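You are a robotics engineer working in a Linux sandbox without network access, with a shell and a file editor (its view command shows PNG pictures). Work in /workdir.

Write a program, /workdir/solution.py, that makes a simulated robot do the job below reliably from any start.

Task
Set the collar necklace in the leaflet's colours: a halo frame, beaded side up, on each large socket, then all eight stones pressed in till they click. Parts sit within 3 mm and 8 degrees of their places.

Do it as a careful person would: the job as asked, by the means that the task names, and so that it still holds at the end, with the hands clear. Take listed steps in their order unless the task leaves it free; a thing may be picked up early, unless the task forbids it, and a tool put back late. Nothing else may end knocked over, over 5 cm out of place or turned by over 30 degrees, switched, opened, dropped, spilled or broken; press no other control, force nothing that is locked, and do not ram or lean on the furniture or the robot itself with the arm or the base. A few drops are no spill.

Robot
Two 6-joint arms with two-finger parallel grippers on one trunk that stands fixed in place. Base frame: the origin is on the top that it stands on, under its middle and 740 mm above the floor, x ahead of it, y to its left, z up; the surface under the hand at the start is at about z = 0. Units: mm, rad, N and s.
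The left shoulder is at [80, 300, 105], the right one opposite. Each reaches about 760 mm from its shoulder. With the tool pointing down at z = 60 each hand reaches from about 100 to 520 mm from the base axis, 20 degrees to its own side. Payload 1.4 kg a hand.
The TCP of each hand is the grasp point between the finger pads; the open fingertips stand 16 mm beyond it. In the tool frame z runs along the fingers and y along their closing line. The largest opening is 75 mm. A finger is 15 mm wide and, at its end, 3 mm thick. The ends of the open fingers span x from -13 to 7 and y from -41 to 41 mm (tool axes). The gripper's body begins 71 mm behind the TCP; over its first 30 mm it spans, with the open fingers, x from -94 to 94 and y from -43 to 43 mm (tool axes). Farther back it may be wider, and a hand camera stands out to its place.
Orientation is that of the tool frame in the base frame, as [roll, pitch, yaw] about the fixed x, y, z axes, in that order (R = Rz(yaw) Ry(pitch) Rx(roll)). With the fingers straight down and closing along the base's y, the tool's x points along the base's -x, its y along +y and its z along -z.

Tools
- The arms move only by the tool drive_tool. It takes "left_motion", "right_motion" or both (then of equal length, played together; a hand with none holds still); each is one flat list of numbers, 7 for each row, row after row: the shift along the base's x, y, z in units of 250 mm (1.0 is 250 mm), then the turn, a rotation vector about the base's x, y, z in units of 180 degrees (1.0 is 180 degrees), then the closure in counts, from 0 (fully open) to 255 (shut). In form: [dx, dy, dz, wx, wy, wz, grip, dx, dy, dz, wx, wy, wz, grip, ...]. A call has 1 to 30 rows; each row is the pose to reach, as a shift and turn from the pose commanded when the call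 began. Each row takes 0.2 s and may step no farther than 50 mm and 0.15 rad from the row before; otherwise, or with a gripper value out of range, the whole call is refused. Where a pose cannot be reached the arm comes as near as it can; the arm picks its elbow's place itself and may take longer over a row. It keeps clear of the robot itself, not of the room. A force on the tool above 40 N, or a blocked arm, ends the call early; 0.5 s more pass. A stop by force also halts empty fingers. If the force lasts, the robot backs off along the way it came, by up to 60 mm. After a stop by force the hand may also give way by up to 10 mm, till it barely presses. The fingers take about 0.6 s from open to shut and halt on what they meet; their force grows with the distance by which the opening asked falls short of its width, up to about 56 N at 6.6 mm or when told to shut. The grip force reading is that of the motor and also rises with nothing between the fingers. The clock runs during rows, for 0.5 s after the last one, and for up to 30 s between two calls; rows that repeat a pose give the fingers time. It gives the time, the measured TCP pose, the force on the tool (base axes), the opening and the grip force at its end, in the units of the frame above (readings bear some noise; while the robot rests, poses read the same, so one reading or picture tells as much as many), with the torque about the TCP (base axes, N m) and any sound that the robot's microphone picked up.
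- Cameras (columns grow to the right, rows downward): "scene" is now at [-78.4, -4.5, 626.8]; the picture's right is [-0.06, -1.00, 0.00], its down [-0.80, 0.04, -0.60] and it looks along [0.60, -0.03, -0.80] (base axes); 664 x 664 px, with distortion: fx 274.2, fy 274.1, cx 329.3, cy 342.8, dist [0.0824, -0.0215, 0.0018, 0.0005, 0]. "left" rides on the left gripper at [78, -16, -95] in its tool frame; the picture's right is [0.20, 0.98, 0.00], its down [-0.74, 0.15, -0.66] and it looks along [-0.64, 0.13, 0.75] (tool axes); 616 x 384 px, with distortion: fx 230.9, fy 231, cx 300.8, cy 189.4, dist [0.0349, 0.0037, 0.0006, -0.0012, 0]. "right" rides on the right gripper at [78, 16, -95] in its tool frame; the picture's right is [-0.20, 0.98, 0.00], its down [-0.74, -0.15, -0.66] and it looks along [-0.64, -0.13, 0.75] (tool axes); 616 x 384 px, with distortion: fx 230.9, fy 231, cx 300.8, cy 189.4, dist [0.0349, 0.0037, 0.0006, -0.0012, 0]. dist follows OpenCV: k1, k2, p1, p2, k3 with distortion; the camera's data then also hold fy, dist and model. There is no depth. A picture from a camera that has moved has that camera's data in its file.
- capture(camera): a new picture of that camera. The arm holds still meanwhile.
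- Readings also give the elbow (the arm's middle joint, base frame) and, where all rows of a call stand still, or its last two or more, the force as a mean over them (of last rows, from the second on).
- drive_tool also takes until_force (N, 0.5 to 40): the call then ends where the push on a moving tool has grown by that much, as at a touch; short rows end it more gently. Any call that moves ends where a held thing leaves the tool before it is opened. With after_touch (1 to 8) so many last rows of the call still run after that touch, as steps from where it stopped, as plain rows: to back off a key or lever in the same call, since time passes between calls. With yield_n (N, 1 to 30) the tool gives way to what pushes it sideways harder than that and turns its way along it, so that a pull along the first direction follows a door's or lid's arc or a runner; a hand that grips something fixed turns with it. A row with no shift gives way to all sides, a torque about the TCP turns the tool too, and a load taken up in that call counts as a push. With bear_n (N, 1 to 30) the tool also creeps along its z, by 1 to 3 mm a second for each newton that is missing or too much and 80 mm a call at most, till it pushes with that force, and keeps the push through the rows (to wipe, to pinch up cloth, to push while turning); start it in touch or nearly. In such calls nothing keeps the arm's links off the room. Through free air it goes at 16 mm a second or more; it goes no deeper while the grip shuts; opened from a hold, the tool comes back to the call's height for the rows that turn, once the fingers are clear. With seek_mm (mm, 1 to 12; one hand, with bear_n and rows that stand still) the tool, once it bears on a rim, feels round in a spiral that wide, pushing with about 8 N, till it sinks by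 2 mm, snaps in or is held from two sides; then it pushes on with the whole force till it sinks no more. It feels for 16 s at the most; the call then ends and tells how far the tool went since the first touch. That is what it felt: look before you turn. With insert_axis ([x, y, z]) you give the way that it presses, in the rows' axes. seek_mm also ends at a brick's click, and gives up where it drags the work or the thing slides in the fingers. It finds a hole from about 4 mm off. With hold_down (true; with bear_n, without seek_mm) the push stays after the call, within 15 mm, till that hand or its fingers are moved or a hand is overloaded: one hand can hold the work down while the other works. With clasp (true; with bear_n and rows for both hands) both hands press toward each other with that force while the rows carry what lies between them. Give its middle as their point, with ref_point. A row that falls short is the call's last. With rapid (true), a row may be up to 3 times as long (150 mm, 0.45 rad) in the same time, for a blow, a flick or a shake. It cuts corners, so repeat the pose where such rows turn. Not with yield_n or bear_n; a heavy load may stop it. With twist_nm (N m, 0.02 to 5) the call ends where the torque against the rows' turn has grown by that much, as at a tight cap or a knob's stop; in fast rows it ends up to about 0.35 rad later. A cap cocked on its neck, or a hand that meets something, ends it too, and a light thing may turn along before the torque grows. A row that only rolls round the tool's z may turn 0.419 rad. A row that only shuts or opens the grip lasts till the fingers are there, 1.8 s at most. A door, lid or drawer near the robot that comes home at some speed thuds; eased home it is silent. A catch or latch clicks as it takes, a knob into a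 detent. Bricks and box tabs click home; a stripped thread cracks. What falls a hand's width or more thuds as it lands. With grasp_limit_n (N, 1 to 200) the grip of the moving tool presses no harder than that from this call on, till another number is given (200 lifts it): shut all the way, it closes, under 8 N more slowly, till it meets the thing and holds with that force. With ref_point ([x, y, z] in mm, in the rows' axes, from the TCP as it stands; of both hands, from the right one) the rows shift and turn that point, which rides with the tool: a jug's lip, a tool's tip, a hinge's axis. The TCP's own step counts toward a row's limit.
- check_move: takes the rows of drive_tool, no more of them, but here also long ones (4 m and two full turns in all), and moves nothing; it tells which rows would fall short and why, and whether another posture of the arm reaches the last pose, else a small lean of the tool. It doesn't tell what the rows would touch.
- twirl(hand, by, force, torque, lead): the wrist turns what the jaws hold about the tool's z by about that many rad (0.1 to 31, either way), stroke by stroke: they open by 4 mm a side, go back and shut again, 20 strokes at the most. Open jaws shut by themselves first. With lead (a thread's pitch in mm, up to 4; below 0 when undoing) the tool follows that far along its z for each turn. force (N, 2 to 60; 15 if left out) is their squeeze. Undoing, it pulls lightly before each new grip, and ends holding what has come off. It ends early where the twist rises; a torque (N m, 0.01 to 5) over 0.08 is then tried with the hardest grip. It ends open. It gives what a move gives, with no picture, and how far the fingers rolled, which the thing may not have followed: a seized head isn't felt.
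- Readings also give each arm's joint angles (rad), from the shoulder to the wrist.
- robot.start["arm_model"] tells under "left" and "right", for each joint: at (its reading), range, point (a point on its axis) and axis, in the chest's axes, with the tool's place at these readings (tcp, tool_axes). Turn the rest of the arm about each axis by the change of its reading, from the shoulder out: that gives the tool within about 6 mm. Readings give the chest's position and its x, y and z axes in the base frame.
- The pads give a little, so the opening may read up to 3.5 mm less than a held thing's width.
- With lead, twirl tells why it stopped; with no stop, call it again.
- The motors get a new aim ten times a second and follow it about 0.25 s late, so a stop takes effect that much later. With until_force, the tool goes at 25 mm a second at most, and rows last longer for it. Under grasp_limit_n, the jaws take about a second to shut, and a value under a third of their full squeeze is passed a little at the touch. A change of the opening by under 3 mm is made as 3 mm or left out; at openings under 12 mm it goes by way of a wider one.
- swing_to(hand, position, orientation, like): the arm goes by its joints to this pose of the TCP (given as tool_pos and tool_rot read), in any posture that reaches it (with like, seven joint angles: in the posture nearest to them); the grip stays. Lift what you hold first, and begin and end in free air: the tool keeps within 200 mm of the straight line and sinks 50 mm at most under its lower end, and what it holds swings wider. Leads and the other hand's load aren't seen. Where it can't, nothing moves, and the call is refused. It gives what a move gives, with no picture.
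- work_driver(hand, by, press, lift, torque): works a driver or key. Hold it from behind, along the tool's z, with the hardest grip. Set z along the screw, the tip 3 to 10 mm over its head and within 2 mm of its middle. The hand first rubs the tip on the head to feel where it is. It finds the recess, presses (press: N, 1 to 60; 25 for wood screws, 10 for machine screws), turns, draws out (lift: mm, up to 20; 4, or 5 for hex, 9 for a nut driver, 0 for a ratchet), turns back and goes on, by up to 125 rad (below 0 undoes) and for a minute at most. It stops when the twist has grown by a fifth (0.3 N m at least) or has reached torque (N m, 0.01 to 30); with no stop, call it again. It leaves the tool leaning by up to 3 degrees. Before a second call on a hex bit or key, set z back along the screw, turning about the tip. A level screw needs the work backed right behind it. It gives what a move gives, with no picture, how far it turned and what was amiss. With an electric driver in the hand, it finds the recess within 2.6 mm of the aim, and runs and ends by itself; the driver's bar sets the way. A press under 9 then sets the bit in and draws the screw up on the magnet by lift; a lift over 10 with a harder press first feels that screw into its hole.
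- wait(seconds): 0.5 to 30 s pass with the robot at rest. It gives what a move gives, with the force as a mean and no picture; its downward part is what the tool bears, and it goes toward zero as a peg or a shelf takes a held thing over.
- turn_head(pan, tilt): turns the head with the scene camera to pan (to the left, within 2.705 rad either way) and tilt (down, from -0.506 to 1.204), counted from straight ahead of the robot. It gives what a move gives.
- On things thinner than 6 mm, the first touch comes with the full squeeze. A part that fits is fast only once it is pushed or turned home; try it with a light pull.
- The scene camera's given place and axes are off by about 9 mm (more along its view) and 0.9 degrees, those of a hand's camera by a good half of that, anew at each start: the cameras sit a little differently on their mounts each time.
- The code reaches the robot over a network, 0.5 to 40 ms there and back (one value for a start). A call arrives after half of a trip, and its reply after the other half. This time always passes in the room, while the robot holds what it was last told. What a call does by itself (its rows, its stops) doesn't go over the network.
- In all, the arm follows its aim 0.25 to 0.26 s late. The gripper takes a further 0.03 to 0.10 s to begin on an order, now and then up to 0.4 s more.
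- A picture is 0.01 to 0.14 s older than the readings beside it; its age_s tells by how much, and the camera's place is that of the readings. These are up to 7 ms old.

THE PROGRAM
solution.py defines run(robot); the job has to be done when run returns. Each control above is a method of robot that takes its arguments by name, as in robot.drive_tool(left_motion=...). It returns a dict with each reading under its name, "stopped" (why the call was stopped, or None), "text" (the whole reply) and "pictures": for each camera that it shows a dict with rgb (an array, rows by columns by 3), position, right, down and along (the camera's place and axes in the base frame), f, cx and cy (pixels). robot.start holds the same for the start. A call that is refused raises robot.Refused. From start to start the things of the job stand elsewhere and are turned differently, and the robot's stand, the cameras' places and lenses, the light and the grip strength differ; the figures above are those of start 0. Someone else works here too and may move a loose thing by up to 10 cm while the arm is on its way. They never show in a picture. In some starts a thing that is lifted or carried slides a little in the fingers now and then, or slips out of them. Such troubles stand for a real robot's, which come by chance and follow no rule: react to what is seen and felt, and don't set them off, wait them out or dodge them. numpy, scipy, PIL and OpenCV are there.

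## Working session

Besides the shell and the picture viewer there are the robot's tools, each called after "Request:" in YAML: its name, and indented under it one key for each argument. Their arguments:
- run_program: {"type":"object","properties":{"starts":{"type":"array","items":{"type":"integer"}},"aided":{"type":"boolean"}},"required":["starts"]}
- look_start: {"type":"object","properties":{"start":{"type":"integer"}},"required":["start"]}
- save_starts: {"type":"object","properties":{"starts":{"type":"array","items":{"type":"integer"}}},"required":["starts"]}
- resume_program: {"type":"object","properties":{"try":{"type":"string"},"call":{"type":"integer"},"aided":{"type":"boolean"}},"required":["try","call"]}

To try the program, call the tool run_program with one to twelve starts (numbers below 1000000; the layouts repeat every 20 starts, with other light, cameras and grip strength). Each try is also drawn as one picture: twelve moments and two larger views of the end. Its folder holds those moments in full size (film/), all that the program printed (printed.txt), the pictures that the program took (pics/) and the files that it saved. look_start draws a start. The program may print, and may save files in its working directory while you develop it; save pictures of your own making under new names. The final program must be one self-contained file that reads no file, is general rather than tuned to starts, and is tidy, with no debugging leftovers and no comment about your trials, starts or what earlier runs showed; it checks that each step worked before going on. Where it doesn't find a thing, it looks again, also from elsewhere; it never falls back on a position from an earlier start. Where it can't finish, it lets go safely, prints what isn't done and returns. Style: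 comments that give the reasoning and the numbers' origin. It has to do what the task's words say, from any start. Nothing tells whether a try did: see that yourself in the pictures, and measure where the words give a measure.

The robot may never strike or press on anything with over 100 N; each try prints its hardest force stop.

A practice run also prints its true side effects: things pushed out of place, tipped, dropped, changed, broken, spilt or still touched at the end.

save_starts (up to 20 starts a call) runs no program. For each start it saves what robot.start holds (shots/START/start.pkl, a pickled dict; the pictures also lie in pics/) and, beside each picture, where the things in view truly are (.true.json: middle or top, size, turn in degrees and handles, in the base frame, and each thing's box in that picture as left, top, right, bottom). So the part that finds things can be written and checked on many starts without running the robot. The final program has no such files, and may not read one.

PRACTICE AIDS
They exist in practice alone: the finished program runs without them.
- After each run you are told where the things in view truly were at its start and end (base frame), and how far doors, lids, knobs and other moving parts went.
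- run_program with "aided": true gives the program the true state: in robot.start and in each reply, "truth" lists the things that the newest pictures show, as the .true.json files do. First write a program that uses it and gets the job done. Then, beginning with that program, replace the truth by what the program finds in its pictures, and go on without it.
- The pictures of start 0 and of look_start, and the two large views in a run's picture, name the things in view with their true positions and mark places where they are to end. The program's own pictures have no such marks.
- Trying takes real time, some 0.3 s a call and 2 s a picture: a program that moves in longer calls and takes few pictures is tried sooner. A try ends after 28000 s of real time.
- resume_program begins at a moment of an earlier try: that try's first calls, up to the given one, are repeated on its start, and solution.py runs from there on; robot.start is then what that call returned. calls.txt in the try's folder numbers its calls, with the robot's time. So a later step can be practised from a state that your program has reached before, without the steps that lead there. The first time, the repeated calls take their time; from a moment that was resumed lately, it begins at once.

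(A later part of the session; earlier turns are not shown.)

```bash
cd /workdir && cat src/80_hands.py
```

```text
# ----------------------------------------------------------- picking and placing

# Leaning by -50 degrees the hand meets the table with its camera, by +37 with its fingers' roots.
LEANS = np.array([-48, -44, -38, -30, -20, -10, 0, 10, 20, 26, 31, 35]) * DEG
FINE_YAWS = np.arange(-180, 180, 5) * DEG
CLEARANCE = 9.0            # by which the fingers open wider than a part
RAKE = 50.0                # by which a part that can't be gripped is pushed along
# Where room is short the hand stands aside, as far as its 12 mm pads allow, or opens less: cost, shift, clearance.
STANCES = sorted((cost + more, aside, clearance) for cost, aside in ((0, 0), (1, -2.7), (1.5, 2.3), (2.5, -5))
                 for more, clearance in ((0, CLEARANCE), (1.5, 5.0)))


@dataclass
class Grip:
    arm: Arm
    R: np.ndarray          # the tool's axes
    point: np.ndarray      # where in the tool's frame the part's middle is to be
    opening: float


def span(part):
    """The opening that clears a part."""
    return 2 * part.shape.radius + CLEARANCE


def standoff(held):
    """By how much the fingertips stand out under a held frame; it is let go that far over what it comes to lie on."""
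    return max(TIP[2] - 0.5 - held.foot[2], 0) * (held.shape is FRAME)


def pitch_of(axis, yaw):
    """How far an axis leans towards yaw."""
    return np.arctan2(axis @ heading(yaw), axis[2])


def wrapped(angle):
    return (angle + np.pi) % (2 * np.pi) - np.pi


def tilt_cost(tilt):
    """The cost of letting go of a stone at that tilt, by the turns that it will still need.

    From its centre of mass: under 12 degrees it stands up, under 65 it comes to rest on stud and
    rim, under 97 on its rim, and beyond that on its dome.
    """
    return np.interp(abs(wrapped(tilt)) / DEG, (0, 8, 14, 35, 55, 88, 97, 110), (0, 1, 4, 4, 5.5, 7, 10, 20))


def righted(R, axis):
    """R turned the shortest way till axis, given in its frame, points up."""
    turn = np.cross(R @ axis, UP)
    return rot(unit(turn) * tilt_of(R @ axis)) @ R


class Hands(Stock):
    """Taking parts up and setting them down."""

    def arm_cost(self, arm, T):
        """The cost of working at a pose, for the arm and for its camera."""
        yaw = np.arctan2(-T[0, 1], T[1, 1])
        return self.blindness(T[:3, 3], yaw) + self.strain(arm, T) + self.strain(arm, raised(T, CARRY_Z)) / 10

    def work_cost(self, ground, arm, T, opening):
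        """The cost of a pose at which the fingers open to let go."""
        cost = ground.crowding(arm, T, opening - CLEARANCE, opening)
        return cost if np.isinf(cost) else cost + self.arm_cost(arm, T)

    def grip_at(self, ground, part, arm, R):
        """The cost and the best grip on a part's rim with the tool's axes R."""
        # The tips reach 1.4 mm past the middle of a rim that is in line with them, and so stay clear
        # of a frame under the stone; a rim that lies across them needs twice that. They are longer
        # on the camera's side, so the part is taken a little towards it.
        bite = 1.8 if part.shape is FRAME else 1.4 + 1.4 * abs(part.axis @ R[:, 0])
        width, least, best = 2 * part.shape.radius, np.inf, None
        for cost, aside, clearance in STANCES:
            if cost >= least:
                break
            point = TIP + [1.7 + aside, 0, 0.2 * aside - bite]
            fingers = apply(placed(R, part.middle, point), finger_cloud(width, width + clearance))
            lift = max((ground.support(fingers) - fingers[:, 2]).max() + 0.2, 0)
            if lift < bite:
                grip = Grip(arm, R, point - lift * R[2], width + clearance)
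                cost += 1.5 * lift + ground.crowding(arm, placed(R, part.middle, grip.point), width, grip.opening)
                if cost < least:
                    least, best = cost, grip
        return least + (self.arm_cost(arm, placed(R, part.middle, best.point)) if best else 0), best

    def plan_grip(self, part, extra):
        """The cost and the best grip on a part, given extra(arm, yaw, lean) as the cost of what is to follow."""
        ground, options = self.ground(without=part), []
        for yaw, lean in product(FINE_YAWS, LEANS):
            R = down(yaw, lean)
            # The pads turn a part square to them only if it is nearly so; else it can just be moved.
            askew = abs(np.arcsin(part.axis @ R[:, 1]))
            for arm in self.arms:
                cost = min((askew / (9 * DEG)) ** 2, 6 + 3 * askew) + abs(lean) / (20 * DEG) + extra(arm, yaw, lean)
                options.append((cost + 0.3 * (arm not in self.out), (arm, placed(R, part.middle), span(part))))
        cost, option = self.cheapest(options, lambda arm, T, _: self.grip_at(ground, part, arm, T[:3, :3])[0])
        grip = option and self.grip_at(ground, part, option[0], option[1][:3, :3])[1]
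        note('grip',part,cost,option and (option[0].side,round(np.arctan2(-grip.R[0,1],grip.R[1,1])/DEG),round(np.arcsin(grip.R[2,0])/DEG),round(float(grip.point[0]),1),round(float(16.9-grip.point[2]),1),round(grip.opening-2*part.shape.radius)))  #dbg
        return cost, grip

    def plan_seat(self, arm, held, k):
        """The cost and the tool's axes with which arm best sets a held part on socket k."""
        ground, goal = self.ground(), self.seated(k, held.shape, held.colour).centre + standoff(held) * UP
        options = [(0.0, (arm, placed(righted(down(yaw), held.axis), goal, held.centre), span(held))) for yaw in YAWS]
        cost, option = self.cheapest(options, partial(self.work_cost, ground))
        return cost, option and option[1][:3, :3]

    def steer(self, arm, point, target, tolerance, look=None):
        """Bring a point of the tool to target(), and check by the camera (by look, if given).

        The tolerance is along the camera's heading, along the closing line and in height. Each
        trim lands about 0.7 mm at random, so it takes some tries, and the later ones may be less good.
        """
        seen, blocked, far, short = False, 0, 0, 0.0
        for tries in range(28):
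            T = arm.tool
            miss, side = target() + short * UP - apply(T, point), unit(T[:3, 1] * [1, 1, 0])
            off = norm(np.array([np.cross(side, UP), side, UP]) @ miss / tolerance)
            if off < 1.2 + max(tries - 8, 0) / 7:
                if seen:
                    note('steer',tries,miss)  #dbg
                    return
                (look or self.look)(arm)
                seen = True
                continue
            seen, far = False, far + (norm(miss) > 5)
            if far > 4:
                break
            if norm(miss) > 5:
                arm.move(shifted(T, miss), pace=6)
            else:
                arm.trim(point, miss)
            sunk = (apply(T, point) - apply(arm.tool, point))[2]
            blocked += miss[2] < -0.4 and sunk < -0.3 * miss[2] and arm.straining
            if blocked == 2:
                # The hand stands on something. A little short of the aim will do, more won't.
                arm.relax()
                blocked, short = 0, (apply(arm.tool, point) - target())[2] + 0.3
                note('blocked',short,arm.reply[arm.side+'_contact_force'])  #dbg
                if short > 2.3:
                    raise Trouble(f"the {arm.side} hand meets something {short:.1f} mm over its aim")
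        raise Trouble(f"the {arm.side} hand stays {norm(miss):.1f} mm off its aim")

    def sight(self, arm, part, doubt=1.0):
        """Find a part again in a new picture, where errors of the hand's place cancel; gives its shift."""
        patch = Patch(self.look(arm), part.middle)
        found = fit_part(part, [patch], patch.shifts(doubt * np.array([1, 1, 0.35])), rounds=8)
        note('sight',found.centre-part.centre,found.score,part.score)  #dbg
        shift = norm(found.centre - part.centre)
        if found.score < 0.05 or shift > 2.5 * doubt:
            self.loose.remove(part)
            raise Trouble(f"the {part} isn't where it was")
        part.centre = found.centre
        return shift

    def gauge(self, arm):
        """Measure the held part's place between the fingers, which centre it but may let it slide."""
        if arm.empty:
            raise Trouble(f"the {self.held} isn't between the fingers")
        view = copy(self.look(arm))
        view.T = arm.mount
        patch = Patch(view, self.held.middle)
        found = fit_part(self.held, [patch], patch.shifts((1.5, 0.3, 0.5)), rounds=9)
        free = fit_part(found, [patch], patch.shifts((1, 0.5, 0.5)), [(0, 0.2, 0)])  #dbg
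        note('gauge',found.centre,found.centre-self.held.centre,found.score,'w',arm.opening,'free',free.centre-found.centre,np.cross(found.axis,free.axis)/DEG,free.score)  #dbg
        self.held = found

    def pinch(self, part, grip):
        """Bring the pads round a part's rim and shut them lightly; gives the part in the tool's frame.

        A stone on its stud tips if one finger reaches it 0.7 mm before the other, and then won't
        click. The moving fingers shake the joints loose, so their orders are eased first, and a
        touch that has slipped all the same is done again.
        """
        arm, tippy = grip.arm, part.shape is not FRAME and tilt_of(part.axis) < 8 * DEG

        def settled(arm):
            arm.relax()
            self.sight(arm, part)

        # Let go on a ledge, a stone may fall off it.
        ledge = np.ptp(self.ground().support(part.hull)) > 3
        self.sight(arm, part)
        for retries in reversed(range(1 if ledge else 4)):
            self.steer(arm, grip.point, lambda: part.middle, (1.5, 0.45 if tippy else 0.8, 0.75), settled)
            arm.touch()
            held = part.moved(np.linalg.inv(arm.tool))
            miss = np.abs(held.middle - grip.point)
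            note('pinch',held.middle-grip.point)  #dbg
            if not retries or miss[2] < (1.1 if part.shape is FRAME else 1.4) and (miss[1] < 0.7 or not tippy):
                return held
            arm.release(grip.opening)
            # Tipping over takes a stone's rim 2 mm aside.
            if self.sight(arm, part) > 1.3 and tippy:
                raise Trouble(f"the {part} has moved at the touch")

    def pick(self, part, grip):
        arm = grip.arm
        self.tag = 'pick'  #dbg
        over = part.top + 5 - apply(placed(grip.R, part.middle, grip.point), finger_cloud(0, 0))[:, 2].min()
        self.travel(arm, placed(grip.R, part.middle + (over + 3) * UP, grip.point), grip.opening)
        self.sight(arm, part, 2.0)
        self.steer(arm, grip.point, lambda: part.middle + over * UP, (1.5, 1.2, 3))
        arm.move(placed(grip.R, part.middle + 2.5 * UP, grip.point), pace=5)
        held = self.pinch(part, grip)
        arm.squeeze()
        if arm.empty:
            self.refuted.append(part.centre)
        self.loose.remove(part)
        axis = unit(held.axis * [1, abs(held.axis[1]) > np.sin(20 * DEG), 1])
        self.held = replace(held, axis=axis, centre=held.middle * [1, 0, 1] + axis * part.shape.rim / 2)
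        self.gauge(arm)
        self.lift(arm, 6)
        self.gauge(arm)

    def let_go(self, arm):
        """Take the push off, open the fingers and draw them up. Gives the part as it was left."""
        arm.send([arm.q + np.clip(arm.order - arm.q, -FRICTION / 2, FRICTION / 2)] * 2)
        part, self.held = self.held.moved(arm.tool), None
        arm.release(span(part))
        self.lift(arm, 5)
        return part

    def set_down(self, arm, k):
        """Stand the held part on a free spot of the mat, handy for socket k; as upright as the hand can lean."""
        ground, held = self.ground(), self.held
        self.tag = 'down'  #dbg
        fitter = min(self.arms, key=lambda a: norm(a.foot - self.socket(k)))
        spots = grid_points(range(-120, 111, 10), range(-220, 221, 10)) * [1, 1, 0] + BOARD_Z * UP
        spots = spots[ground.height(spots, int(held.shape.radius) + 12) <= BOARD_Z]
        spots = spots[norm(spots[:, None] - apply(flat_pose(*self.collar), SOCKETS)).min(1) > 45]
        costs = (sum(np.maximum(np.abs(norm(spots - a.foot) - 300) - 50, 0) / 40 for a in (arm, fitter))
                 + norm(spots - self.socket(2)) / 200 + 0.5 * (ground.height(spots, 32) > BOARD_Z))
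        needed, hull = -pitch_of(down(0) @ held.axis, 0), held.hull
        options = []
        for cost, spot in sorted(zip(costs, spots), key=lambda pair: pair[0])[:60:5]:
            for lean in {np.clip(needed, min(most, 0), max(most, 0)) for most in LEANS}:
                for yaw in YAWS[::2]:
                    R = down(yaw, lean)
                    options.append((cost + tilt_cost(tilt_of(R @ held.axis)) + abs(lean) / (40 * DEG),
                                    (arm, placed(R, spot + standoff(held) * UP, hull[np.argmin(hull @ R[2])]),
                                     span(held))))
        cost, option = self.cheapest(options, partial(self.work_cost, ground))
        if option is None:
            raise Trouble(f"there is no room to set the {held} down")
        R = option[1][:3, :3]
        lowest = hull[np.argmin(hull @ R[2])]
        spot = apply(option[1], lowest)
        note('down',spot,cost,needed/DEG,tilt_of(R@held.axis)/DEG)  #dbg
        self.travel(arm, placed(R, spot + 8 * UP, lowest))
        self.gauge(arm)
        self.steer(arm, lowest, lambda: spot + 2 * UP, (4, 4, 1.2))
        arm.lower(lowest, 5)
        self.look(arm)
        note('touch',apply(arm.tool,lowest)-spot)  #dbg
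        self.loose.append(self.let_go(arm))

    def plan_rake(self, part):
        """The cost and the best push that takes a part into the open: arm, first pose, opening, way.

        With the far pad of a wide open hand, the hand itself is over the part's goal from the start.
        Shut fingers can also lean sideways, which lets the other arm reach across, and where
        there is no room behind the part they come down on its flank.
        """
        ground, options = self.ground(without=part), []
        floor, radius = ground.support(part.middle), part.shape.radius
        margin = max(m for m in range(int(radius)) if ground.height(part.middle, m) <= floor + 1 or m == 0)
        styles = [(66, 0, 5)] + [(0, roll * DEG, behind) for roll in (-26, -13, 0, 13, 26) for behind in (5, 0, -3)]
        for yaw, side in product(FINE_YAWS, (1, -1)):
            way = side * heading(yaw + np.pi / 2)
            # The way must be free and not lead towards the robot; its end should be clear of walls and handy.
            goal = part.middle + (RAKE - 5) * way
            if (ground.height(part.middle + np.outer(np.arange(5, RAKE + 6, 5), way), margin).max() > floor + 1
                    or norm(self.pillars - goal).min() < min(norm(self.pillars - part.middle).min(), 170)):
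                continue
            handy = abs(min(norm(goal - arm.foot) for arm in self.arms) - 300) / 30
            handy += sum(ground.height(goal, room) > floor + 1 for room in (12, 20)) + 9 * (not ground.open(goal))
            for (opening, roll, behind), lean, aside in product(styles, LEANS[2:-1], (1, -2, -5, -8)):
                # Shut fingers are 6 mm thick. Leaning, their tips' corners hang lower than their middle.
                tip = part.middle + ((opening / 2 or -3) - radius - behind) * way
                tip[2] = floor + 5 - behind / 2 + 6 * abs(np.sin(lean)) + 3 * abs(np.sin(roll))
                first = placed(rot(roll * heading(yaw)) @ down(yaw, lean), tip, TIP + [aside, 0, 0])
                cost = handy + (abs(lean) + abs(roll)) / (20 * DEG) + (aside / 6) ** 2 + (5 - behind) / 2.5
                options += [(cost, (arm, first, opening, way)) for arm in self.arms]

        def room(arm, first, opening, way):
            cost, last = 0.0, shifted(first, RAKE * way)
            for T in (first, (first + last) / 2, last):
                # The pads' rubber sticks to whatever it brushes.
                if np.isinf(cost) or ground.depth(apply(T, finger_cloud(opening, opening)), 1) > -0.5:
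                    return np.inf
                cost += ground.crowding(arm, T, opening, opening) / 2
            return cost + self.arm_cost(arm, first) + self.strain(arm, last) / 2

        # Held back a little, the finger still meets the part.
        return self.cheapest(options, room, spare=0.5)

    def rake(self, part, arm, first, opening, way):
        """Push a part along, in stages so that a caught finger shows. It may roll, so it has to be looked for."""
        self.tag = 'rake'  #dbg
        note('rake',arm.side,apply(first,TIP),way,first[:3,2],opening)  #dbg
        self.travel(arm, raised(first, part.top + 10), opening)
        self.steer(arm, TIP, lambda: apply(raised(first, part.top + 4), TIP), (1.2, 1.2, 2))
        # Should the part still be here afterwards, then this push has failed.
        self.failures.append(self.attempt)
        self.loose.remove(part)
        self.last_seen = part.centre + RAKE * way
        for length in np.linspace(0, RAKE, 5):
            arm.move(shifted(first, length * way), pace=4)
            self.look(arm)
            note('raking',apply(arm.tool,TIP)-apply(first,TIP)-length*way)  #dbg
        self.lift(arm, 6)

    def aim(self, arm, k, foot, offset, tolerance):
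        """Hold foot just over socket k, where the shoulder's arc will take it down to the socket's middle."""
        arc = arm.levers(foot)[:, 1]
        self.steer(arm, foot, lambda: self.socket(k) + offset + 1.5 * UP + 3 * arc / arc[2] * [1, 1, 0], tolerance)

    def carry(self, arm, k):
        """Take the held part over socket k, after a look at what is there."""
        # The pads give by up to 3.5 mm.
        if not -4.5 < arm.opening - 2 * self.held.shape.radius < 1.0:
            raise Trouble(f"the fingers are {arm.opening:.1f} mm apart, so they don't hold the {self.held} by its rim")
        R = self.plan_seat(arm, self.held, k)[1]
        if R is None:
            raise Trouble(f"the {arm.side} hand has no room at socket {k + 1}")
        self.tag = 'seat'  #dbg
        if self.held.shape is LARGE:
            # With the hand a little past it, the camera sees the frame clear of the stone.
            past = placed(R, self.socket(k) + 14 * UP - 22 * unit(R[:, 0] * [1, 1, 0]), self.held.foot)
            self.travel(arm, past if np.isfinite(self.work_cost(self.ground(), arm, past, span(self.held)))
                        else placed(R, self.socket(k) + 35 * UP, self.held.foot))
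            self.check_frames([self.look(arm)], [k])
        self.travel(arm, placed(R, self.socket(k) + 12 * UP, self.held.foot))
        self.gauge(arm)

    def check_frames(self, views, sockets):
        """Make sure that the frames on these sockets still lie there, as far as the views show them."""
        ground = Ground(self.collar, [])
        for k in sockets:
            place = self.seated(k, FRAME, None).centre
            frame = recognise_frame(views, place, ground)
            if best_views(views, place) and not (frame and norm((frame.centre - place)[:2]) < 3.5):
                self.last_seen = place
                raise Trouble(f"the {self.frames.pop(k)} frame doesn't lie on socket {k + 1}")

    def find_socket(self, arm, k, rim, least):
        """Let the held part down on socket k, trying to and fro, till its foot is least under the socket's top.

        rim is the foot's height there when it has missed. One camera can't tell a part that has slid
        out of the fingers from one that has slid along them, but a stop above rim does.
        """
        R, clicks = arm.tool[:3, :3], arm.clicks
        ahead = unit(-R[:, 0] * [1, 1, 0])
        for offset in (0, 0, 1.2, -1.2, 0, 2.2, -2.2):
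            foot = self.held.foot
            self.aim(arm, k, foot, offset * ahead, (0.5, 0.5, 1.0))
            arm.lower(foot, 8.5)
            self.gauge(arm)
            place = apply(arm.tool, self.held.foot) - self.socket(k)
            note('frame down' if self.held.shape is FRAME else 'stud down',k,offset,place)  #dbg
            if arm.clicks > clicks or place[2] < -least and norm(place[:2]) < 2.5:
                return
            sight = self.held.middle - arm.mount[:3, 3]
            self.held.centre -= sight / (arm.tool[:3, :3] @ sight)[2] * np.clip(place[2] - rim - 0.6, 0, 1.5)
            arm.move(placed(R, self.socket(k) + 4 * UP, self.held.foot), pace=4)
        raise Trouble(f"the {self.held} doesn't find socket {k + 1}")

    def seat_frame(self, arm, k):
        """Lay the held frame over socket k. Its hole leaves 1.8 mm all round; the plate lies 3.7 mm lower."""
        self.carry(arm, k)
        self.find_socket(arm, k, 0.0, 1.9)
        self.frames[k] = self.let_go(arm).colour
        self.check_frames([self.look(arm)], [k])

    def seat_stone(self, arm, k):
        """Set the held stone's stud into the funnel of socket k and press till it clicks."""
        self.carry(arm, k)
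        clicks = arm.clicks
        # A stud's round tip stops 0.7 mm under the socket's top on its rim, and 2.6 mm in its funnel.
        self.find_socket(arm, k, -0.7, 1.6)
        if arm.clicks == clicks:
            arm.press(self.held.foot, (12, 18, 22))
        colour, shape = self.held.colour, self.held.shape
        self.clicked[k] = arm.clicks > clicks
        if self.clicked[k]:
            self.stones[k] = colour
        self.let_go(arm)
        if not self.clicked[k]:
            # Held a little askew or too deep, a stone doesn't go home; let go, it can right itself.
            self.loose.append(Part(shape, colour, self.socket(k) + (shape.foot - 2.8) * UP, UP))
            self.press_home(self.loose[-1], k)

    def press_home(self, stone, k):
        """Press on the dome of a stone that stands in socket k with the shut fingertips."""
        ground, crown = self.ground(without=stone), stone.centre + stone.shape.dome * UP
        self.tag = 'top'  #dbg
        options = [(abs(lean) / 8 + 0.6 * (arm not in self.out), (arm, placed(down(yaw, lean * DEG), crown), span(stone)))
                   for arm in self.arms for yaw in YAWS for lean in (0, -10, 10)]
        chosen = self.cheapest(options, partial(self.work_cost, ground))[1]
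        if chosen is None:
            raise Trouble(f"no hand reaches socket {k + 1}")
        arm, T, opening = chosen
        self.travel(arm, raised(T, crown[2] + 8), opening)
        self.sight(arm, stone)
        if norm((stone.centre - self.socket(k))[:2]) > 2.5:
            raise Trouble(f"the {stone} doesn't stand in socket {k + 1}")
        arm.set_fingers(0)
        clicks = arm.clicks
        self.aim(arm, k, TIP, (crown[2] - SOCKET_Z + 1) * UP, (1.0, 0.7, 1.0))
        arm.lower(TIP, 7)
        note('top down',apply(arm.tool,TIP)-crown)  #dbg
        arm.press(TIP, (12, 18, 24, 30))
        self.clicked[k] = arm.clicks > clicks
        if not self.clicked[k]:
            raise Trouble(f"the {stone} doesn't click into socket {k + 1}")
        self.loose.remove(stone)
        self.stones[k] = stone.colour
        self.lift(arm, 5)
```

```bash
cd /workdir && cat src/90_job.py src/70_stock.py
```

```text
# ------------------------------------------------------------------- the job

TRIES = 16            # grips on parts of one colour without filling a socket; an overturned stone takes four
SETBACKS = 40


class Job(Hands):
    """Deciding what to do next."""

    def __init__(self, robot):
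        super().__init__(robot)
        self.colours = None       # of the frames and of the stones, from the leaflet
        self.tries = Counter()    # by colour, since a socket was last filled with it
        self.presses = Counter()  # by socket, since a stone was last taken out of it
        self.unfound = 0          # how many parts the last search left missing
        self.checked = set()      # the sockets that have had their last look
        self.stuck = 0            # tries at setting down what the hand holds

    def wanted(self):
        """The sockets to fill, with their colours; for stones only once no frame is left to be laid."""
        frames = [(k, colour) for k, colour in enumerate(self.colours[0]) if k not in self.frames]
        stones = [(k, colour) for k, colour in enumerate(self.colours[1])
                  if k not in self.stones and (k >= 5 or k in self.frames)]
        frames, stones = ([(k, colour) for k, colour in places if self.tries[colour] < TRIES]
                          for places in (frames, stones))
        return frames or stones

    def socket_under(self, part):
        """The empty socket of its colour in which a loose part stands already, if there is one."""
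        done, colours = (self.frames, self.colours[0]) if part.shape is FRAME else (self.stones, self.colours[1])
        for k, colour in enumerate(colours):
            if k not in done and colour == part.colour and (part.shape is not LARGE or k in self.frames):
                off = part.centre - self.seated(k, part.shape, colour).centre
                height, tilt = (1.2, 6) if part.shape is FRAME else (3.0, 15)
                if norm(off[:2]) < 2.3 and abs(off[2]) < height and tilt_of(part.axis) < tilt * DEG:
                    return k
        return None

    def in_the_way(self, part):
        """Whether a part lies where another one, or the fingers round it, must go."""
        if self.socket_under(part) is not None:
            return False
        return any(norm((part.centre - self.socket(k))[:2]) < part.shape.radius + (12 if k in self.frames or k >= 5 else 22)
                   for k in range(8) if k not in self.stones)

    def next_task(self):
        """The part to take next and its socket, which is None if it is only to be moved or turned over."""
        for part in self.loose:
            if self.tries[part.colour] < TRIES and (part.colour is None or self.in_the_way(part)):
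                return part, None
        # Parts of one colour go to their sockets without crossing over; what has failed often waits.
        wanted = self.wanted()
        costs = np.reshape([[norm(p.centre - self.socket(k)) ** 2 + 1e7 * (p.colour != colour) for p in self.loose]
                            for k, colour in wanted], (len(wanted), len(self.loose)))
        tasks = [(self.loose[column], wanted[row][0]) for row, column in zip(*linear_sum_assignment(costs))
                 if costs[row, column] < 1e7]
        return min(tasks, default=(None, None),
                   key=lambda task: self.tries[task[0].colour] // 8 + self.failures_at(task[0]) // 2)

    def failures_at(self, part):
        return sum(norm(T[:2, 3] - part.centre[:2]) < 40 for _, T in self.failures)

    def handle(self, part, k):
        """Take a part one step on: to its socket if one grip does it, else upright to a handy spot."""
        self.last_seen = part.centre
        if not on_post(part):
            found = self.inspect(part)
            self.loose.remove(part)
            if found is None:
                raise Trouble(f"the {part} isn't where it was")
            self.loose.append(found)
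            if found.colour != part.colour:
                return
            part = found
        note('== handle',part,part.centre,tilt_of(part.axis)/DEG,'->',k)  #dbg
        under = self.socket_under(part)
        if under is not None:
            if part.shape is FRAME or self.clicked.get(under):
                self.loose.remove(part)
                (self.frames if part.shape is FRAME else self.stones)[under] = part.colour
                return
            self.presses[under] = (self.presses[under] + 1) % 3
            if self.presses[under]:
                return self.press_home(part, under)
            k = None
        if k is not None and tilt_of(part.axis) < 8 * DEG:
            seats = {}

            def seating(arm, yaw, lean):
                if abs(lean) > (11 if part.shape is FRAME else 21) * DEG:
                    return np.inf
                if (arm, lean) not in seats:
                    axis = down(0, lean)[2]
                    held = replace(part, axis=axis, centre=TIP + [1.7, 0, -1.4] + axis * part.shape.rim / 2)
                    seats[arm, lean] = self.plan_seat(arm, held, k)[0]
                return seats[arm, lean]

            cost, grip = self.plan_grip(part, seating)
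            if cost < 9:
                self.pick(part, grip)
                return (self.seat_frame if part.shape is FRAME else self.seat_stone)(grip.arm, k)

        def righting(arm, yaw, lean):
            needed = wrapped(lean - pitch_of(part.axis, yaw))
            return min(tilt_cost(last - needed) + abs(last) / (25 * DEG)
                       for last in (0, np.clip(needed, LEANS[1], LEANS[-2]), np.clip(needed, LEANS[0], LEANS[-1])))

        cost, grip = self.plan_grip(part, righting)
        # Wedged between a wall and the arm's own foot, a part has to be pushed into the open first.
        cost -= 0.6 * tilt_cost(tilt_of(part.axis))
        if cost > 7.5:
            effort, push = self.plan_rake(part)
            note('rake?',effort,cost)  #dbg
            if effort < cost + 5:
                return self.rake(part, *push)
        if grip is None:
            self.attempt = None, pose(p=part.centre)
            self.tries[part.colour] += 3
            raise Trouble(f"no hand can get at the {part}")
        self.pick(part, grip)
        self.set_down(grip.arm, 2 if k is None else k)

    def unload(self):
        """Set down what a setback has left in the hand; failing that, let go of it just over the ground."""
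        arm = self.out[0]
        self.last_seen = apply(arm.tool, self.held.centre)
        self.stuck += 1
        if not arm.empty and self.stuck < 3:
            self.set_down(arm, 2)
        else:
            if not arm.empty and self.stuck < 4:
                hull = self.held.moved(arm.tool).hull
                arm.move(shifted(arm.tool, min(self.ground().depth(hull) + 2, 0) * UP), pace=5)
            self.let_go(arm)
        self.stuck = 0

    def look_over(self):
        """Check the finished sockets. A stone that doesn't show there counts as missing again."""
        sockets = sorted(set(self.stones) - self.checked)
        self.checked.update(sockets)
        self.tag = 'check'  #dbg
        views, ground = self.survey([self.socket(k) for k in sockets]), Ground(self.collar, [])
        for k in sockets:
            stone = self.seated(k, LARGE if k < 5 else MINI, self.stones[k])
            found = recognise_stone(views, stone.middle, ground)
            note('check',k,found and (str(found),found.centre-stone.centre,round(tilt_of(found.axis)/DEG),round(float(found.score),2)))  #dbg
            if not (found and found.colour == stone.colour and found.score > 0.1 and norm(found.centre - stone.centre) < 3):
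                print(f"The {stone} doesn't show in socket {k + 1}.")
                self.last_seen = stone.centre
                del self.stones[k]

    def step(self):
        """Do the next thing; False once nothing is left that could be done."""
        if self.held:
            self.unload()
        if self.lost:
            self.overview()
        if sum(self.missing.values()) > self.unfound:
            self.take_stock(self.last_seen)
        self.unfound = sum(self.missing.values())
        self.colours = self.colours or self.pattern()
        part, k = self.next_task()
        if part:
            done = len(self.frames) + len(self.stones)
            self.tries[part.colour] += 1
            self.handle(part, k)
            if len(self.frames) + len(self.stones) > done:
                self.tries[part.colour] = 0
        elif self.wanted():
            # What is wanted isn't at hand: search again from other sides, and doubt what no socket wants.
            for colour in {colour for _, colour in self.wanted()}:
                self.tries[colour] += 4
            surplus = Counter(p.colour for p in self.parts) - Counter(sum(self.colours, []))
            self.loose, self.unfound = [p for p in self.loose if p.colour not in surplus], 0
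            raise Trouble("a part is missing")
        elif set(self.stones) - self.checked:
            self.look_over()
        else:
            return False
        return True

    def retire(self):
        """Leave the hands empty and clear of the work."""
        if self.held:
            self.unload()
        for arm in list(self.out):
            self.park(arm)

    def persist(self, action, patience):
        """Repeat action while it gives True or fails, up to so many setbacks."""
        while patience:
            try:
                if not action():
                    return
            except (Trouble, self.robot.Refused, np.linalg.LinAlgError) as trouble:
                print(f"Setback: {trouble}.")
                note('!! ',trouble)  #dbg
                patience -= 1
                self.failures += filter(None, [self.attempt])
                # A part that hasn't been found may be what was in the way.
                self.unfound = 0
                for arm in self.out:
                    arm.relax()

    def report(self):
        undone = [f"the frame on socket {k + 1}" for k in range(5) if k not in self.frames]
        undone += [f"the stone in socket {k + 1}" for k in range(8) if k not in self.stones]
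        print(f"Not done: {', '.join(undone)}." if undone else "All five frames are laid and all eight stones have clicked.")


def run(robot):
    job = Job(robot)
    job.persist(job.step, SETBACKS)
    job.persist(job.retire, 5)
    job.report()


# ------------------------------------------------------------- taking stock

KIT = Counter({FRAME: 5, LARGE: 5, MINI: 3})


def grid_points(xs, ys):
    return np.array([(x, y, 10.0) for x in xs for y in ys])


class Stock(Bench):
    """Finding the parts."""

    @property
    def missing(self):
        return KIT - Counter(part.shape for part in self.parts)

    def survey(self, points):
        """Views from close above that show each point's surroundings twice."""
        views = []
        for arm in sorted(self.arms, key=lambda arm: arm not in self.out):
            mine = [p for p in points if min(self.arms, key=lambda a: norm(a.foot - p)) is arm]
            if mine and arm.untaught:
                # The arm's readings are still centimetres off; the collar is the landmark to begin on.
                views += self.views_of(self.socket(2), 2, 65, arms=[arm])
                if arm.untaught:
                    continue
            while mine:
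                point = mine.pop(int(np.argmin(norm(np.array(mine) - arm.tool[:3, 3]))))
                around = point + 25 * heading(np.arange(4) * np.pi / 2)
                earlier = [v for v in views if v.placed and norm(v.eye - point) < 235 and v.sees(around).all()]
                if len(earlier) < 2:
                    views += self.views_of(point, 1, 55, arms=[arm], earlier=earlier)
        return views

    def inspect(self, part):
        """Measure a part afresh from three sides, slantwise to show its tilt; None if there is none at its place."""
        self.tag = 'close'  #dbg
        views, ground = self.views_of(part.middle, 3, CARRY_Z, 40 * DEG), self.ground(without=part)
        if part.shape is FRAME:
            return recognise_frame(views, part.centre, ground)
        stone = recognise_stone(views, part.middle, ground)
        note('inspect',part,part.centre,'->',stone and (str(stone),stone.centre,round(tilt_of(stone.axis)/DEG),round(float(stone.score),2)))  #dbg
        return stone if stone and stone.score > 0.14 and self.vacant(stone, part) else None

    def vacant(self, part, without=None):
        """Whether a newly found part is neither a known one nor one of the board's white rings."""
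        taken = [(p.middle, p.shape.radius) for p in self.parts
                 if p is not without and (p.shape is FRAME) == (part.shape is FRAME)]
        if part.shape is not FRAME and part.colour not in STONES:
            taken += [((x, y, HOLDER_Z - 3), radius) for x, y, radius, _ in HOLDERS]
            taken += [((*post, POST_Z - 3), POST_R + 2) for post in POSTS]
        if part.shape is MINI and part.colour is None and part.score < 0.45:
            # An empty socket looks a little like a small stone's back.
            taken += [(self.socket(k), 5) for k in range(8)]
        return all(norm(part.middle - middle) > radius for middle, radius in taken)

    def search(self, views, low, high):
        """Recognise anew all loose parts between the corners low and high."""
        old = [p for p in self.loose if (p.centre[:2] > low).all() and (p.centre[:2] < high).all()]
        self.loose = [p for p in self.loose if p not in old]
        ground = self.ground()
        likely = [p.centre for p in old if p.shape is FRAME] + [np.r_[post, POST_Z - 0.6] for post in POSTS]
        likely += [self.seated(k, FRAME, None).centre for k in range(5)]
        for point in likely + [point for _, point in hints(views, ground, low, high)[0][:12]]:
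            if self.missing[FRAME] and self.vacant(Part(FRAME, None, point, UP)):
                frame = recognise_frame(views, point, ground)
                if frame and not on_post(frame):
                    frame = self.inspect(frame)
                if frame and self.vacant(frame):
                    self.loose.append(frame)

        ground, doubtful = self.ground(), []
        likely = [p.middle for p in old if p.shape is not FRAME] + [self.socket(k) + 3 * UP for k in self.clicked]
        for point in likely + [point for _, point in hints(views, ground, low, high)[1][:20]]:
            if any(norm(point[:2] - p.middle[:2]) < p.shape.radius + 2
                   for p in self.parts + doubtful if p.shape is not FRAME):
                continue
            stone = recognise_stone(views, point, ground)
            if stone and stone.score > 0.12 and self.vacant(stone):
                close = [v for v in best_views(views, point) if norm(v.eye - point) < 250]
                note('candidate',stone,stone.centre,tilt_of(stone.axis)/DEG,stone.score,len(close))  #dbg
                known = any(p.colour == stone.colour and norm(p.middle - stone.middle) < 2.5 for p in old)
                if known or stone.colour in STONES and stone.score > 0.3 and len(close) > 1:
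                    self.loose.append(stone)
                else:
                    # Few and far views fit anything, so their score says less. What was refuted before waits.
                    stone.score *= (2 + len(close)) / 6 / (1 + sum(norm(p - stone.centre) < 8 for p in self.refuted))
                    doubtful.append(stone)
        missing = self.missing
        for stone in sorted(doubtful, key=lambda stone: -stone.score)[:8]:
            if missing[LARGE] or missing[MINI]:
                found = self.inspect(stone)
                if found is None:
                    self.refuted.append(stone.centre)
                elif missing[found.shape]:
                    # A white stone on the pale collar scores no better than a false find, so keep it but go on.
                    self.loose.append(found)
                    missing[found.shape] -= int(found.score > 0.3)
        note('stock',*[f'{p}{p.centre.round()}{tilt_of(p.axis)/DEG:.0f}' for p in self.loose])  #dbg

    def take_stock(self, near=None):
        """Look for what is missing: round near, then on the board, then wherever a hand reaches."""
        self.tag = 'survey'  #dbg
        if near is not None:
            views = self.survey(near * [1, 1, 0] + grid_points((-60, 60), (-60, 60)))
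            self.search(views + self.views_of(near, 1, 55), near[:2] - 115, near[:2] + 115)
        areas = grid_points((-190, -80, 30, 130), range(-240, 241, 120)), \
            grid_points(range(-300, 141, 110), range(-360, 361, 90))
        for points in areas:
            if self.missing:
                self.tag = 'survey'  #dbg
                scene = self.overview()
                views = self.survey(points[self.ground().open(points)])
                self.search([scene] + views, np.array([-400, -430]), np.array([LEAFLET_X, 430]))

    def pattern(self):
        """The leaflet's colours for frames and stones, once they agree with the parts at hand."""
        panel, ground = apply(LEAFLET, PANEL), self.ground()
        options = [(back / 40 + abs(yaw) / 30 + 0.5 * (arm not in self.out),
                    (arm, placed(down(yaw * DEG, lean * DEG), np.r_[panel[:2], 55] - back * heading(yaw * DEG)), 75))
                   for arm in self.arms for back in (115, 145, 175, 205) for yaw in range(-30, 31, 15)
                   for lean in (-22, -30)]
        readings, colours = [], None
        for _ in range(4):
            chosen = self.cheapest(options, partial(self.room_cost, ground))[1]
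            if chosen is None:
                break
            options = [(cost, o) for cost, o in options if norm(o[1][:3, 3] - chosen[1][:3, 3]) > 20]
            self.travel(*chosen)
            self.tag = 'leaflet'  #dbg
            readings += filter(None, [read_leaflet(self.look(chosen[0]))])
            if not readings:
                continue
            misfits = [{name: sum(r[i][name] for r in readings) for name in names} for i, names in enumerate(readings[0])]
            colours = [min(misfit, key=misfit.get) for misfit in misfits]
            # The parts show their colours better than the print, so each must find a place in the pattern.
            at_hand = [part.colour for part in self.parts if part.colour]
            costs = np.reshape([[misfit.get(name, 1e3) - min(misfit.values()) for misfit in misfits] for name in at_hand],
                               (len(at_hand), len(misfits)))
            rows, places = linear_sum_assignment(costs)
            for row, place in zip(rows, places):
                if costs[row, place] < 0.2 * len(readings):
                    colours[place] = at_hand[row]
            if costs[rows, places].sum() == 0:
                break
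        if colours is None:
            raise Trouble("the leaflet can't be read")
        return colours[:5], colours[5:]
```

```bash
cd /workdir && cat src/60_bench.py src/50_ground.py
```

```text
# ----------------------------------------------------- looking and travelling

CARRY_Z = 38.0            # fingertips in transit: a held stone clears one on the rim by 7 mm and can't fall far
YAWS = np.arange(-180, 180, 15) * DEG


def raised(T, z):
    """T lifted till its fingertips are at least at z."""
    return shifted(T, max(z - apply(T, TIP)[2], 0) * UP)


class Bench:
    """Both arms and what is known of the things before them."""

    def __init__(self, robot):
        self.robot = robot
        # Till the board is found, take it to lie straight ahead; that does for parking the arms.
        self.board, self.collar = flat_pose(320, 0, 0), np.r_[COLLAR_ON_BOARD, 0]
        self.lost = True                    # whether the board has to be found before anything else
        self.arms = [Arm(robot, side, self.board) for side in ("left", "right")]
        self.out = list(self.arms)          # the arms that aren't parked
        self.loose = []                     # the parts that are still to be set
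        self.frames, self.stones = {}, {}   # the colours that are set, by socket
        self.clicked = {}                   # whether it clicked, for each socket that a stone was left in
        self.held = None                    # the part in a hand, in that tool's frame
        self.last_seen = None               # the place of the part that is being worked on
        self.attempt = None                 # the arm and the goal of the last travel
        self.failures = []                  # the attempts that ended in a setback
        self.refuted = []                   # the places where a closer look or a grip has found no stone
        self.rng = np.random.default_rng(0)

    @property
    def parts(self):
        """All parts that lie or sit somewhere."""
        return (self.loose + [self.seated(k, FRAME, colour) for k, colour in self.frames.items()]
                + [self.seated(k, LARGE if k < 5 else MINI, colour) for k, colour in self.stones.items()])

    def seated(self, k, shape, colour):
        foot = PLATE_Z if shape is FRAME else SOCKET_Z - CLICK_DEPTH
        return Part(shape, colour, np.r_[self.socket(k)[:2], foot + shape.foot], UP)

    def socket(self, k):
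        return apply(flat_pose(*self.collar), SOCKETS[k])

    def ground(self, without=None):
        # The head's mast stands at the base's origin; each arm's foot on a flush plate 200 mm long.
        *feet, mast = self.pillars[:, :2]
        robot_parts = [(*mast, 55, 700)] + [(*foot, 52, 150) for foot in feet]
        robot_parts += [(*foot + y * self.board[1, :2], 48, 0.5) for foot in feet for y in (-68, 68)]
        return Ground(self.collar, robot_parts, [p for p in self.parts if p is not without])

    def look(self, arm):
        """Take a picture with a hand's camera, and place it, the arm and the collar by it."""
        view = arm.capture()
        for other in self.arms:
            other.hide(view, *((2, 46) if other is arm else ()))
        parts = self.parts + ([self.held.moved(arm.tool)] if self.held else [])
        view.hidden = [(p.middle, p.shape.radius + (0 if p.shape is FRAME else 1.5)) for p in parts if not on_post(p)]
        collar = locate(arm, view, self.collar, (1, 1, DEG))
        if collar is not None:
            self.collar = collar
        event('view',T=view.T,side=arm.side,mount=arm.mount,opening=arm.opening,collar=self.collar,placed=view.placed,tag=getattr(self,'tag',''),held=self.held and vars(self.held)|{'shape':self.held.shape.name})  #dbg
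        return view

    def overview(self):
        """Park the arms and find board and collar with the head's camera; gives its view."""
        for arm in list(self.out):
            self.park(arm)
        pan, tilt = self.robot.start["head pan, tilt"]
        for turn in ((0, 0), (0.12, 0), (-0.12, 0.05), (0, -0.12)):
            if any(turn):
                self.robot.turn_head(pan=pan + turn[0], tilt=min(tilt + turn[1], 1.2))
            found = find_board(self.robot.capture(camera="scene")["pictures"]["scene"])
            if found:
                break
        else:
            raise Trouble("the head's camera doesn't show the board with the collar")
        board, view, collar = found
        shift = gap(board, self.board)
        if self.lost or norm(shift[:3]) + 300 * abs(shift[5]) > 10:
            self.board, self.loose, self.lost = board, [], False
            for arm in self.arms:
                arm.forget(board)
        if norm((collar - self.collar) * [1, 1, 100]) > 3:
            self.collar = collar
        for arm in self.arms:
            arm.hide(view)
        return view

    @property
    def pillars(self):
        """Where the arms' feet and the head's mast stand."""
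        return np.array([arm.foot for arm in self.arms] + [np.linalg.inv(self.board)[:3, 3]])

    def cramp(self, arm, T):
        """How far the hand comes into the zones round the pillars where the robot may hold it back."""
        hand = apply(T, np.r_[arm.body, [TIP]])[:, None]
        return ([125, 125, 135] - norm((hand - self.pillars)[..., :2])).max()

    def strain(self, arm, T, clearance=46):
        """The cost of a pose for an arm: near its limits or the robot, stretched out or across the other's side."""
        ahead, across = apply(self.board, T[:3, 3])[:2] * [1, -1 if arm.side == "left" else 1]
        # The hands stay in front of the line through the arms' feet.
        q = arm.solve(T) if ahead > FRONT and across < 260 and norm(T[:2, 3] - arm.foot[:2]) < 620 else None
        # Folded by more than 148 degrees, the arm comes near itself; by less than 35, its wrist lags behind the order.
        if q is None or arm.room(q) < 2 * DEG or q[2] > 148 * DEG or arm.clearance(q) < clearance:
            return np.inf
        return (max(1 - arm.room(q) / (12 * DEG), 0) + 2 * max(q[2] - 2.0, 0) + 0.25 * abs(q[5])
                + max(across, 0) / 150 + max(across - 150, 0) / 40
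                + max(46 * DEG - q[2], 0) / (4 * DEG) + max(self.cramp(arm, T) - 20, 0) / 50
                + max(75 - arm.clearance(q), 0) / 25)

    def reachable(self, arm, T, opening, spare):
        """Whether the robot lets a hand come down to a pose, with so much to spare towards itself."""
        reach = norm(T[:3, 3] - arm.foot)
        if self.cramp(arm, T) < 0 and all(reach < norm(T[:3, 3] - other.foot) + 200 for other in self.arms):
            return True
        inward = unit(min((self.pillars - T[:3, 3]) * [1, 1, 0], key=norm))
        goals = placed(down(0), self.hub(arm, 90)), raised(T, 60), shifted(T, spare * inward)
        path = [arm.solve(goal) for goal in goals]
        if any(q is None for q in path):
            return False
        if not self.held and abs(arm.opening - opening) > 4:
            # The robot judges by the fingers as they are.
            self.lift(arm)
            arm.set_fingers(opening)
        path = [(arm.q + path[0]) / 2, path[0], (path[0] + path[1]) / 2, *path[1:]]
        while len(path) in arm.held_back(path):
            # It may be the other arm that is in the way.
            others = [other for other in self.out if other is not arm]
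            if not others:
                return False
            self.park(others[0])
        return True

    def room_cost(self, ground, arm, T, opening):
        """The cost of a pose to look from. A picture isn't worth coming near the arm itself."""
        cost = ground.crowding(arm, T, 0, opening)
        return cost if np.isinf(cost) else cost + self.strain(arm, T, 65)

    def grudge(self, arm, T):
        """The cost of a pose like those that have failed: within 40 mm across and 25 degrees."""
        return sum(max(3 - 5 * norm((T - failed)[:3, :3].ravel()), 0) for which, failed in self.failures
                   if which is arm and norm((T - failed)[:2, 3]) < 40)

    def cheapest(self, options, extra, spare=4.0):
        """Of (cost, (arm, pose, opening, ...)) pairs, the cheapest in reach once the slow extra(*option) is added.

        After setbacks the costs are shaken a little, so that nothing is tried again just as it was.
        """
        best, shake = (np.inf, None), 0.3 * min(len(self.failures), 4)
        options = [(cost + shake * self.rng.random(), option) for cost, option in options]
        for cost, option in sorted(options, key=lambda pair: pair[0]):
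            if cost >= best[0]:
                break
            cost += self.grudge(*option[:2]) + extra(*option)
            if cost < best[0] and self.reachable(*option[:3], spare):
                best = cost, option
        return best

    def hub(self, arm, z):
        """A place in the open, ahead of an arm and towards the robot's middle."""
        return arm.foot + 290 * unit([1, -0.5 if arm.side == "left" else 0.5, 0]) @ self.board[:3, :3] + z * UP

    def park(self, arm):
        """Draw an arm back beside its own foot, out of the other's way and the head camera's."""
        out = 1 if arm.side == "left" else -1
        goal = np.linalg.inv(self.board) @ placed(down(0.2 * out, -25 * DEG), arm.pivots[0] * [1, 1, 0]
                                                  + [185, 35 * out, 125])
        self.sweep(arm, goal, 20)
        self.out.remove(arm)

    def travel(self, arm, goal, opening=None):
        """Bring a hand to goal. Only one arm at a time is out over the board."""
        for other in list(self.out):
            if other is not arm:
                self.park(other)
        self.out, self.attempt = [arm], (arm, goal)
        self.sweep(arm, goal, opening)

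    def lift(self, arm, pace=9.0):
        height = CARRY_Z - apply(arm.tool, TIP)[2]
        if height > 6:
            arm.rise(height, pace)

    def sweep(self, arm, goal, opening=None, pace=30.0):
        """Lift the hand, take it round whatever is in the way, and let it down to goal."""
        self.lift(arm)
        ground, here, over = self.ground(), arm.tool, raised(goal, CARRY_Z)
        hub = self.hub(arm, max(55, min(apply(here, TIP)[2], apply(over, TIP)[2])))
        halfway = placed(here[:3, :3], apply(over, TIP)), placed(over[:3, :3], apply(here, TIP))
        away, back = (shifted(T, 90 * self.board[0, :3]) for T in (here, over))
        out, home = (shifted(T, 70 * unit((T[:3, 3] - arm.foot) * [1, 1, 0])) for T in (here, over))
        best = np.inf, None
        for via in ([], halfway[:1], halfway[1:], [away, back], [placed(down(0), hub)],
                    [placed(here[:3, :3], hub), placed(over[:3, :3], hub)], [away, placed(down(0), hub), back],
                    [out, placed(down(0), hub), home], [raised(here, 100), raised(over, 100)]):
            path = arm.route(list(via) + [over], pace)
            if path:
                poses = [arm.true(q)[0] for q in path]
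                points = np.array([apply(T, np.r_[arm.body, [TIP]]) for T in poses])
                tight = min(map(arm.clearance, path))
                depth = max(min(max(ground.depth(points, 8), (62 - tight) / 5), 3), ground.depth(points, 3), 48 - tight)
                if depth < 4 and max(self.cramp(arm, T) for T in poses) > 0:
                    # The sooner the robot would hold the arm back, the worse.
                    orders = arm.leading(path)
                    orders = orders[:1] + orders[::-(len(path) // 29 + 1)][::-1]
                    depth = max([depth] + [5 - row / len(orders) for row in arm.held_back(orders)])
                best = min(best, (depth, path), key=lambda pair: pair[0])
                if depth < 0:
                    break
        note('travel',arm.side,apply(goal,TIP),'depth',best[0],len(via))  #dbg
        if best[0] > 6:
            raise Trouble(f"the {arm.side} hand finds no free way")
        arm.follow(best[1], opening)
        if over[2, 3] > goal[2, 3] + 0.5:
            arm.move(goal)

    def viewpoint(self, point, arms, height, slant, earlier):
        """An arm, a pose and an opening with which its camera sees point well: at that slant, from a new side."""
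        ground, options = self.ground(), []
        # The camera sees best a little behind the fingertips; if need be it looks between them.
        stances = (0, 0.45 * height - 5, 20), (1.0, -25, 75), (1.7, -65, 75), (2.5, -110, 75)
        for arm, yaw, lean, (cost, ahead, opening) in product(arms, YAWS, (0, -15, -30, 20), stances):
            T = placed(down(yaw, lean * DEG), np.r_[point[:2], height] + ahead * heading(yaw))
            sight = unit(apply(T, arm.mount[:3, 3]) - point)
            cost += sum(2.5 * max(1 - norm(sight - unit(v.eye - point)) / 0.75, 0) for v in earlier)
            cost += abs(tilt_of(sight) - slant) / (30 * DEG) + self.blindness(point, yaw) + 0.6 * (arm not in self.out)
            options.append((cost, (arm, T, opening)))
        return self.cheapest(options, partial(self.room_cost, ground))[1]

    def blindness(self, point, yaw):
        """The cost of looking from point away from the collar, whose edges place a picture best."""
        away = point[:2] - self.collar[:2]
        return 0.5 * (1 + heading(yaw)[:2] @ unit(away)) * min(norm(away) / 150, 1)

    def views_of(self, point, count, height, slant=25 * DEG, arms=None, earlier=()):
        """Up to count new views of point, each from another side, with the fingertips at that height."""
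        views = []
        for _ in range(count):
            found = self.viewpoint(point, arms or self.arms, height, slant, [*earlier, *views])
            if found:
                self.travel(*found)
                views.append(self.look(found[0]))
        return views


# ------------------------------------------------------- room for the hands

FRONT = 60.0              # how far ahead of the head's mast the arms' feet stand


class Ground:
    """A height map of everything that a hand could touch, in cells of 1 mm."""
    LOW, CELLS = np.array([-480.0, -640.0]), (860, 1280)

    def __init__(self, collar, robot_parts, parts=()):
        xs, ys = (low + np.arange(count) for low, count in zip(self.LOW, self.CELLS))
        beyond = np.maximum(np.abs(xs)[:, None] - BOARD_HALF[0], np.abs(ys) - BOARD_HALF[1])
        self.z = np.where(beyond > 0, 0, np.where(beyond > -RIM_WIDTH, RIM_Z, BOARD_Z)).astype(np.float32)
        self.z += np.maximum(xs - LEAFLET_X + 1, 0)[:, None] / np.tan(LEAFLET_LEAN)
        lying = flat_pose(*collar)
        cells = np.round(collar[:2] - self.LOW).astype(int) + np.mgrid[-135:136, -135:136].reshape(2, -1).T
        cells = cells[on_collar((cells + self.LOW - collar[:2]) @ lying[:2, :2])]
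        self.z[tuple(cells.T)] = np.maximum(self.z[tuple(cells.T)], PLATE_Z)
        self.flat = self.z.copy()
        discs = [(*p[:2], 4.5, SOCKET_Z) for p in apply(lying, SOCKETS)]
        discs += [(*p, POST_R, POST_Z) for p in POSTS] + [(x, y, r, HOLDER_Z) for x, y, r, _ in HOLDERS]
        discs += [(*p.centre[:2], p.shape.radius, p.top) for p in parts] + robot_parts
        self.robot_parts = robot_parts
        for x, y, radius, z in discs:
            rows, columns = (np.flatnonzero(np.abs(d) <= radius) for d in (xs - x, ys - y))
            inside = np.hypot(xs[rows, None] - x, ys[columns] - y) <= radius
            self.z[np.ix_(rows, columns)] = np.maximum(self.z[np.ix_(rows, columns)], z * inside)
        self.wide = {0: self.z}

    def height(self, points, margin=0, layer=None):
        """The highest thing within margin of each point."""
        if margin not in self.wide:
            disc = cv2.getStructuringElement(cv2.MORPH_ELLIPSE, (2 * margin + 1,) * 2)
            self.wide[margin] = cv2.dilate(self.z, disc)
        cell = np.clip(np.round(np.asarray(points)[..., :2] - self.LOW), 0, np.array(self.CELLS) - 1).astype(int)
        return (self.wide[margin] if layer is None else layer)[cell[..., 0], cell[..., 1]]

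    def support(self, points):
        """The height of the table, the board or the collar's plate."""
        return self.height(points, layer=self.flat)

    def open(self, points):
        """Whether a part could lie there: between the arms' feet and the leaflet, and not within the robot."""
        return np.all([points[..., 0] < LEAFLET_X - 3, points[..., 0] > self.robot_parts[0][0] + FRONT]
                      + [norm(points[..., :2] - (x, y)) > radius + 8 for x, y, radius, z in self.robot_parts if z > 1], 0)

    def edges(self):
        """Points on all that the map knows to show an edge, the ruler at the near rim and the leaflet's foot."""
        marked = (cv2.morphologyEx(self.z, cv2.MORPH_GRADIENT, np.ones((2, 2))) > 1.9) | (self.z > self.flat)
        marked &= self.z < 40
        x, y = (-self.LOW).astype(int)
        marked[x - 137:x - 131, y - 240:y + 240] = marked[x + int(LEAFLET_X) - 5:x + int(LEAFLET_X) + 5] = True
        top, foot = (way(self.z, np.ones((3, 3)))[marked] for way in (cv2.dilate, cv2.erode))
        return np.concatenate([np.c_[np.argwhere(marked) + self.LOW, z] for z in (top, (top + foot) / 2, foot)])

    def depth(self, points, margin=0):
        return (self.height(points, margin) - points[..., 2]).max()

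    def crowding(self, arm, T, shut, opening):
        """The cost of a pose for a hand that opens between two widths; infinite where it would hit."""
        # The hand's lean is good to about a degree, which is 2 mm at its body.
        body = apply(T, arm.body)
        if self.depth(body, 6) > -3:
            return np.inf
        fingers = apply(T, finger_cloud(shut, opening))
        depths = np.array([self.depth(fingers, margin) for margin in (0, 1, 2, 4)])
        if depths[0] > 1.2:
            return np.inf
        return np.clip(depths - 0.3, 0, 1.5) @ [3.0, 2.0, 1.0, 0.3] + 0.2 * np.clip(self.depth(body, 12) + 9, 0, 10)


@lru_cache(maxsize=None)
def finger_cloud(shut, opening):
    """Points on both fingers as they move between two widths. They widen away from the camera."""
    points = []
    for z in np.r_[16.5, 14.4, 12, 9, 6:-58:-5]:
        far = np.interp(z, (-57, 14.4, 16.5), (-100, -6.4, -5.5))
        thick = np.interp(z, (-57, -35, -11, 16.5), (25, 17.5, 7.6, 3.0))
        xs, ys = np.linspace(far, 6.2, 7), np.linspace(shut / 2, opening / 2 + thick, 4)
        points.append(np.stack(np.broadcast_arrays(xs[:, None], np.r_[ys, -ys], z), -1).reshape(-1, 3))
    return np.concatenate(points)
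```

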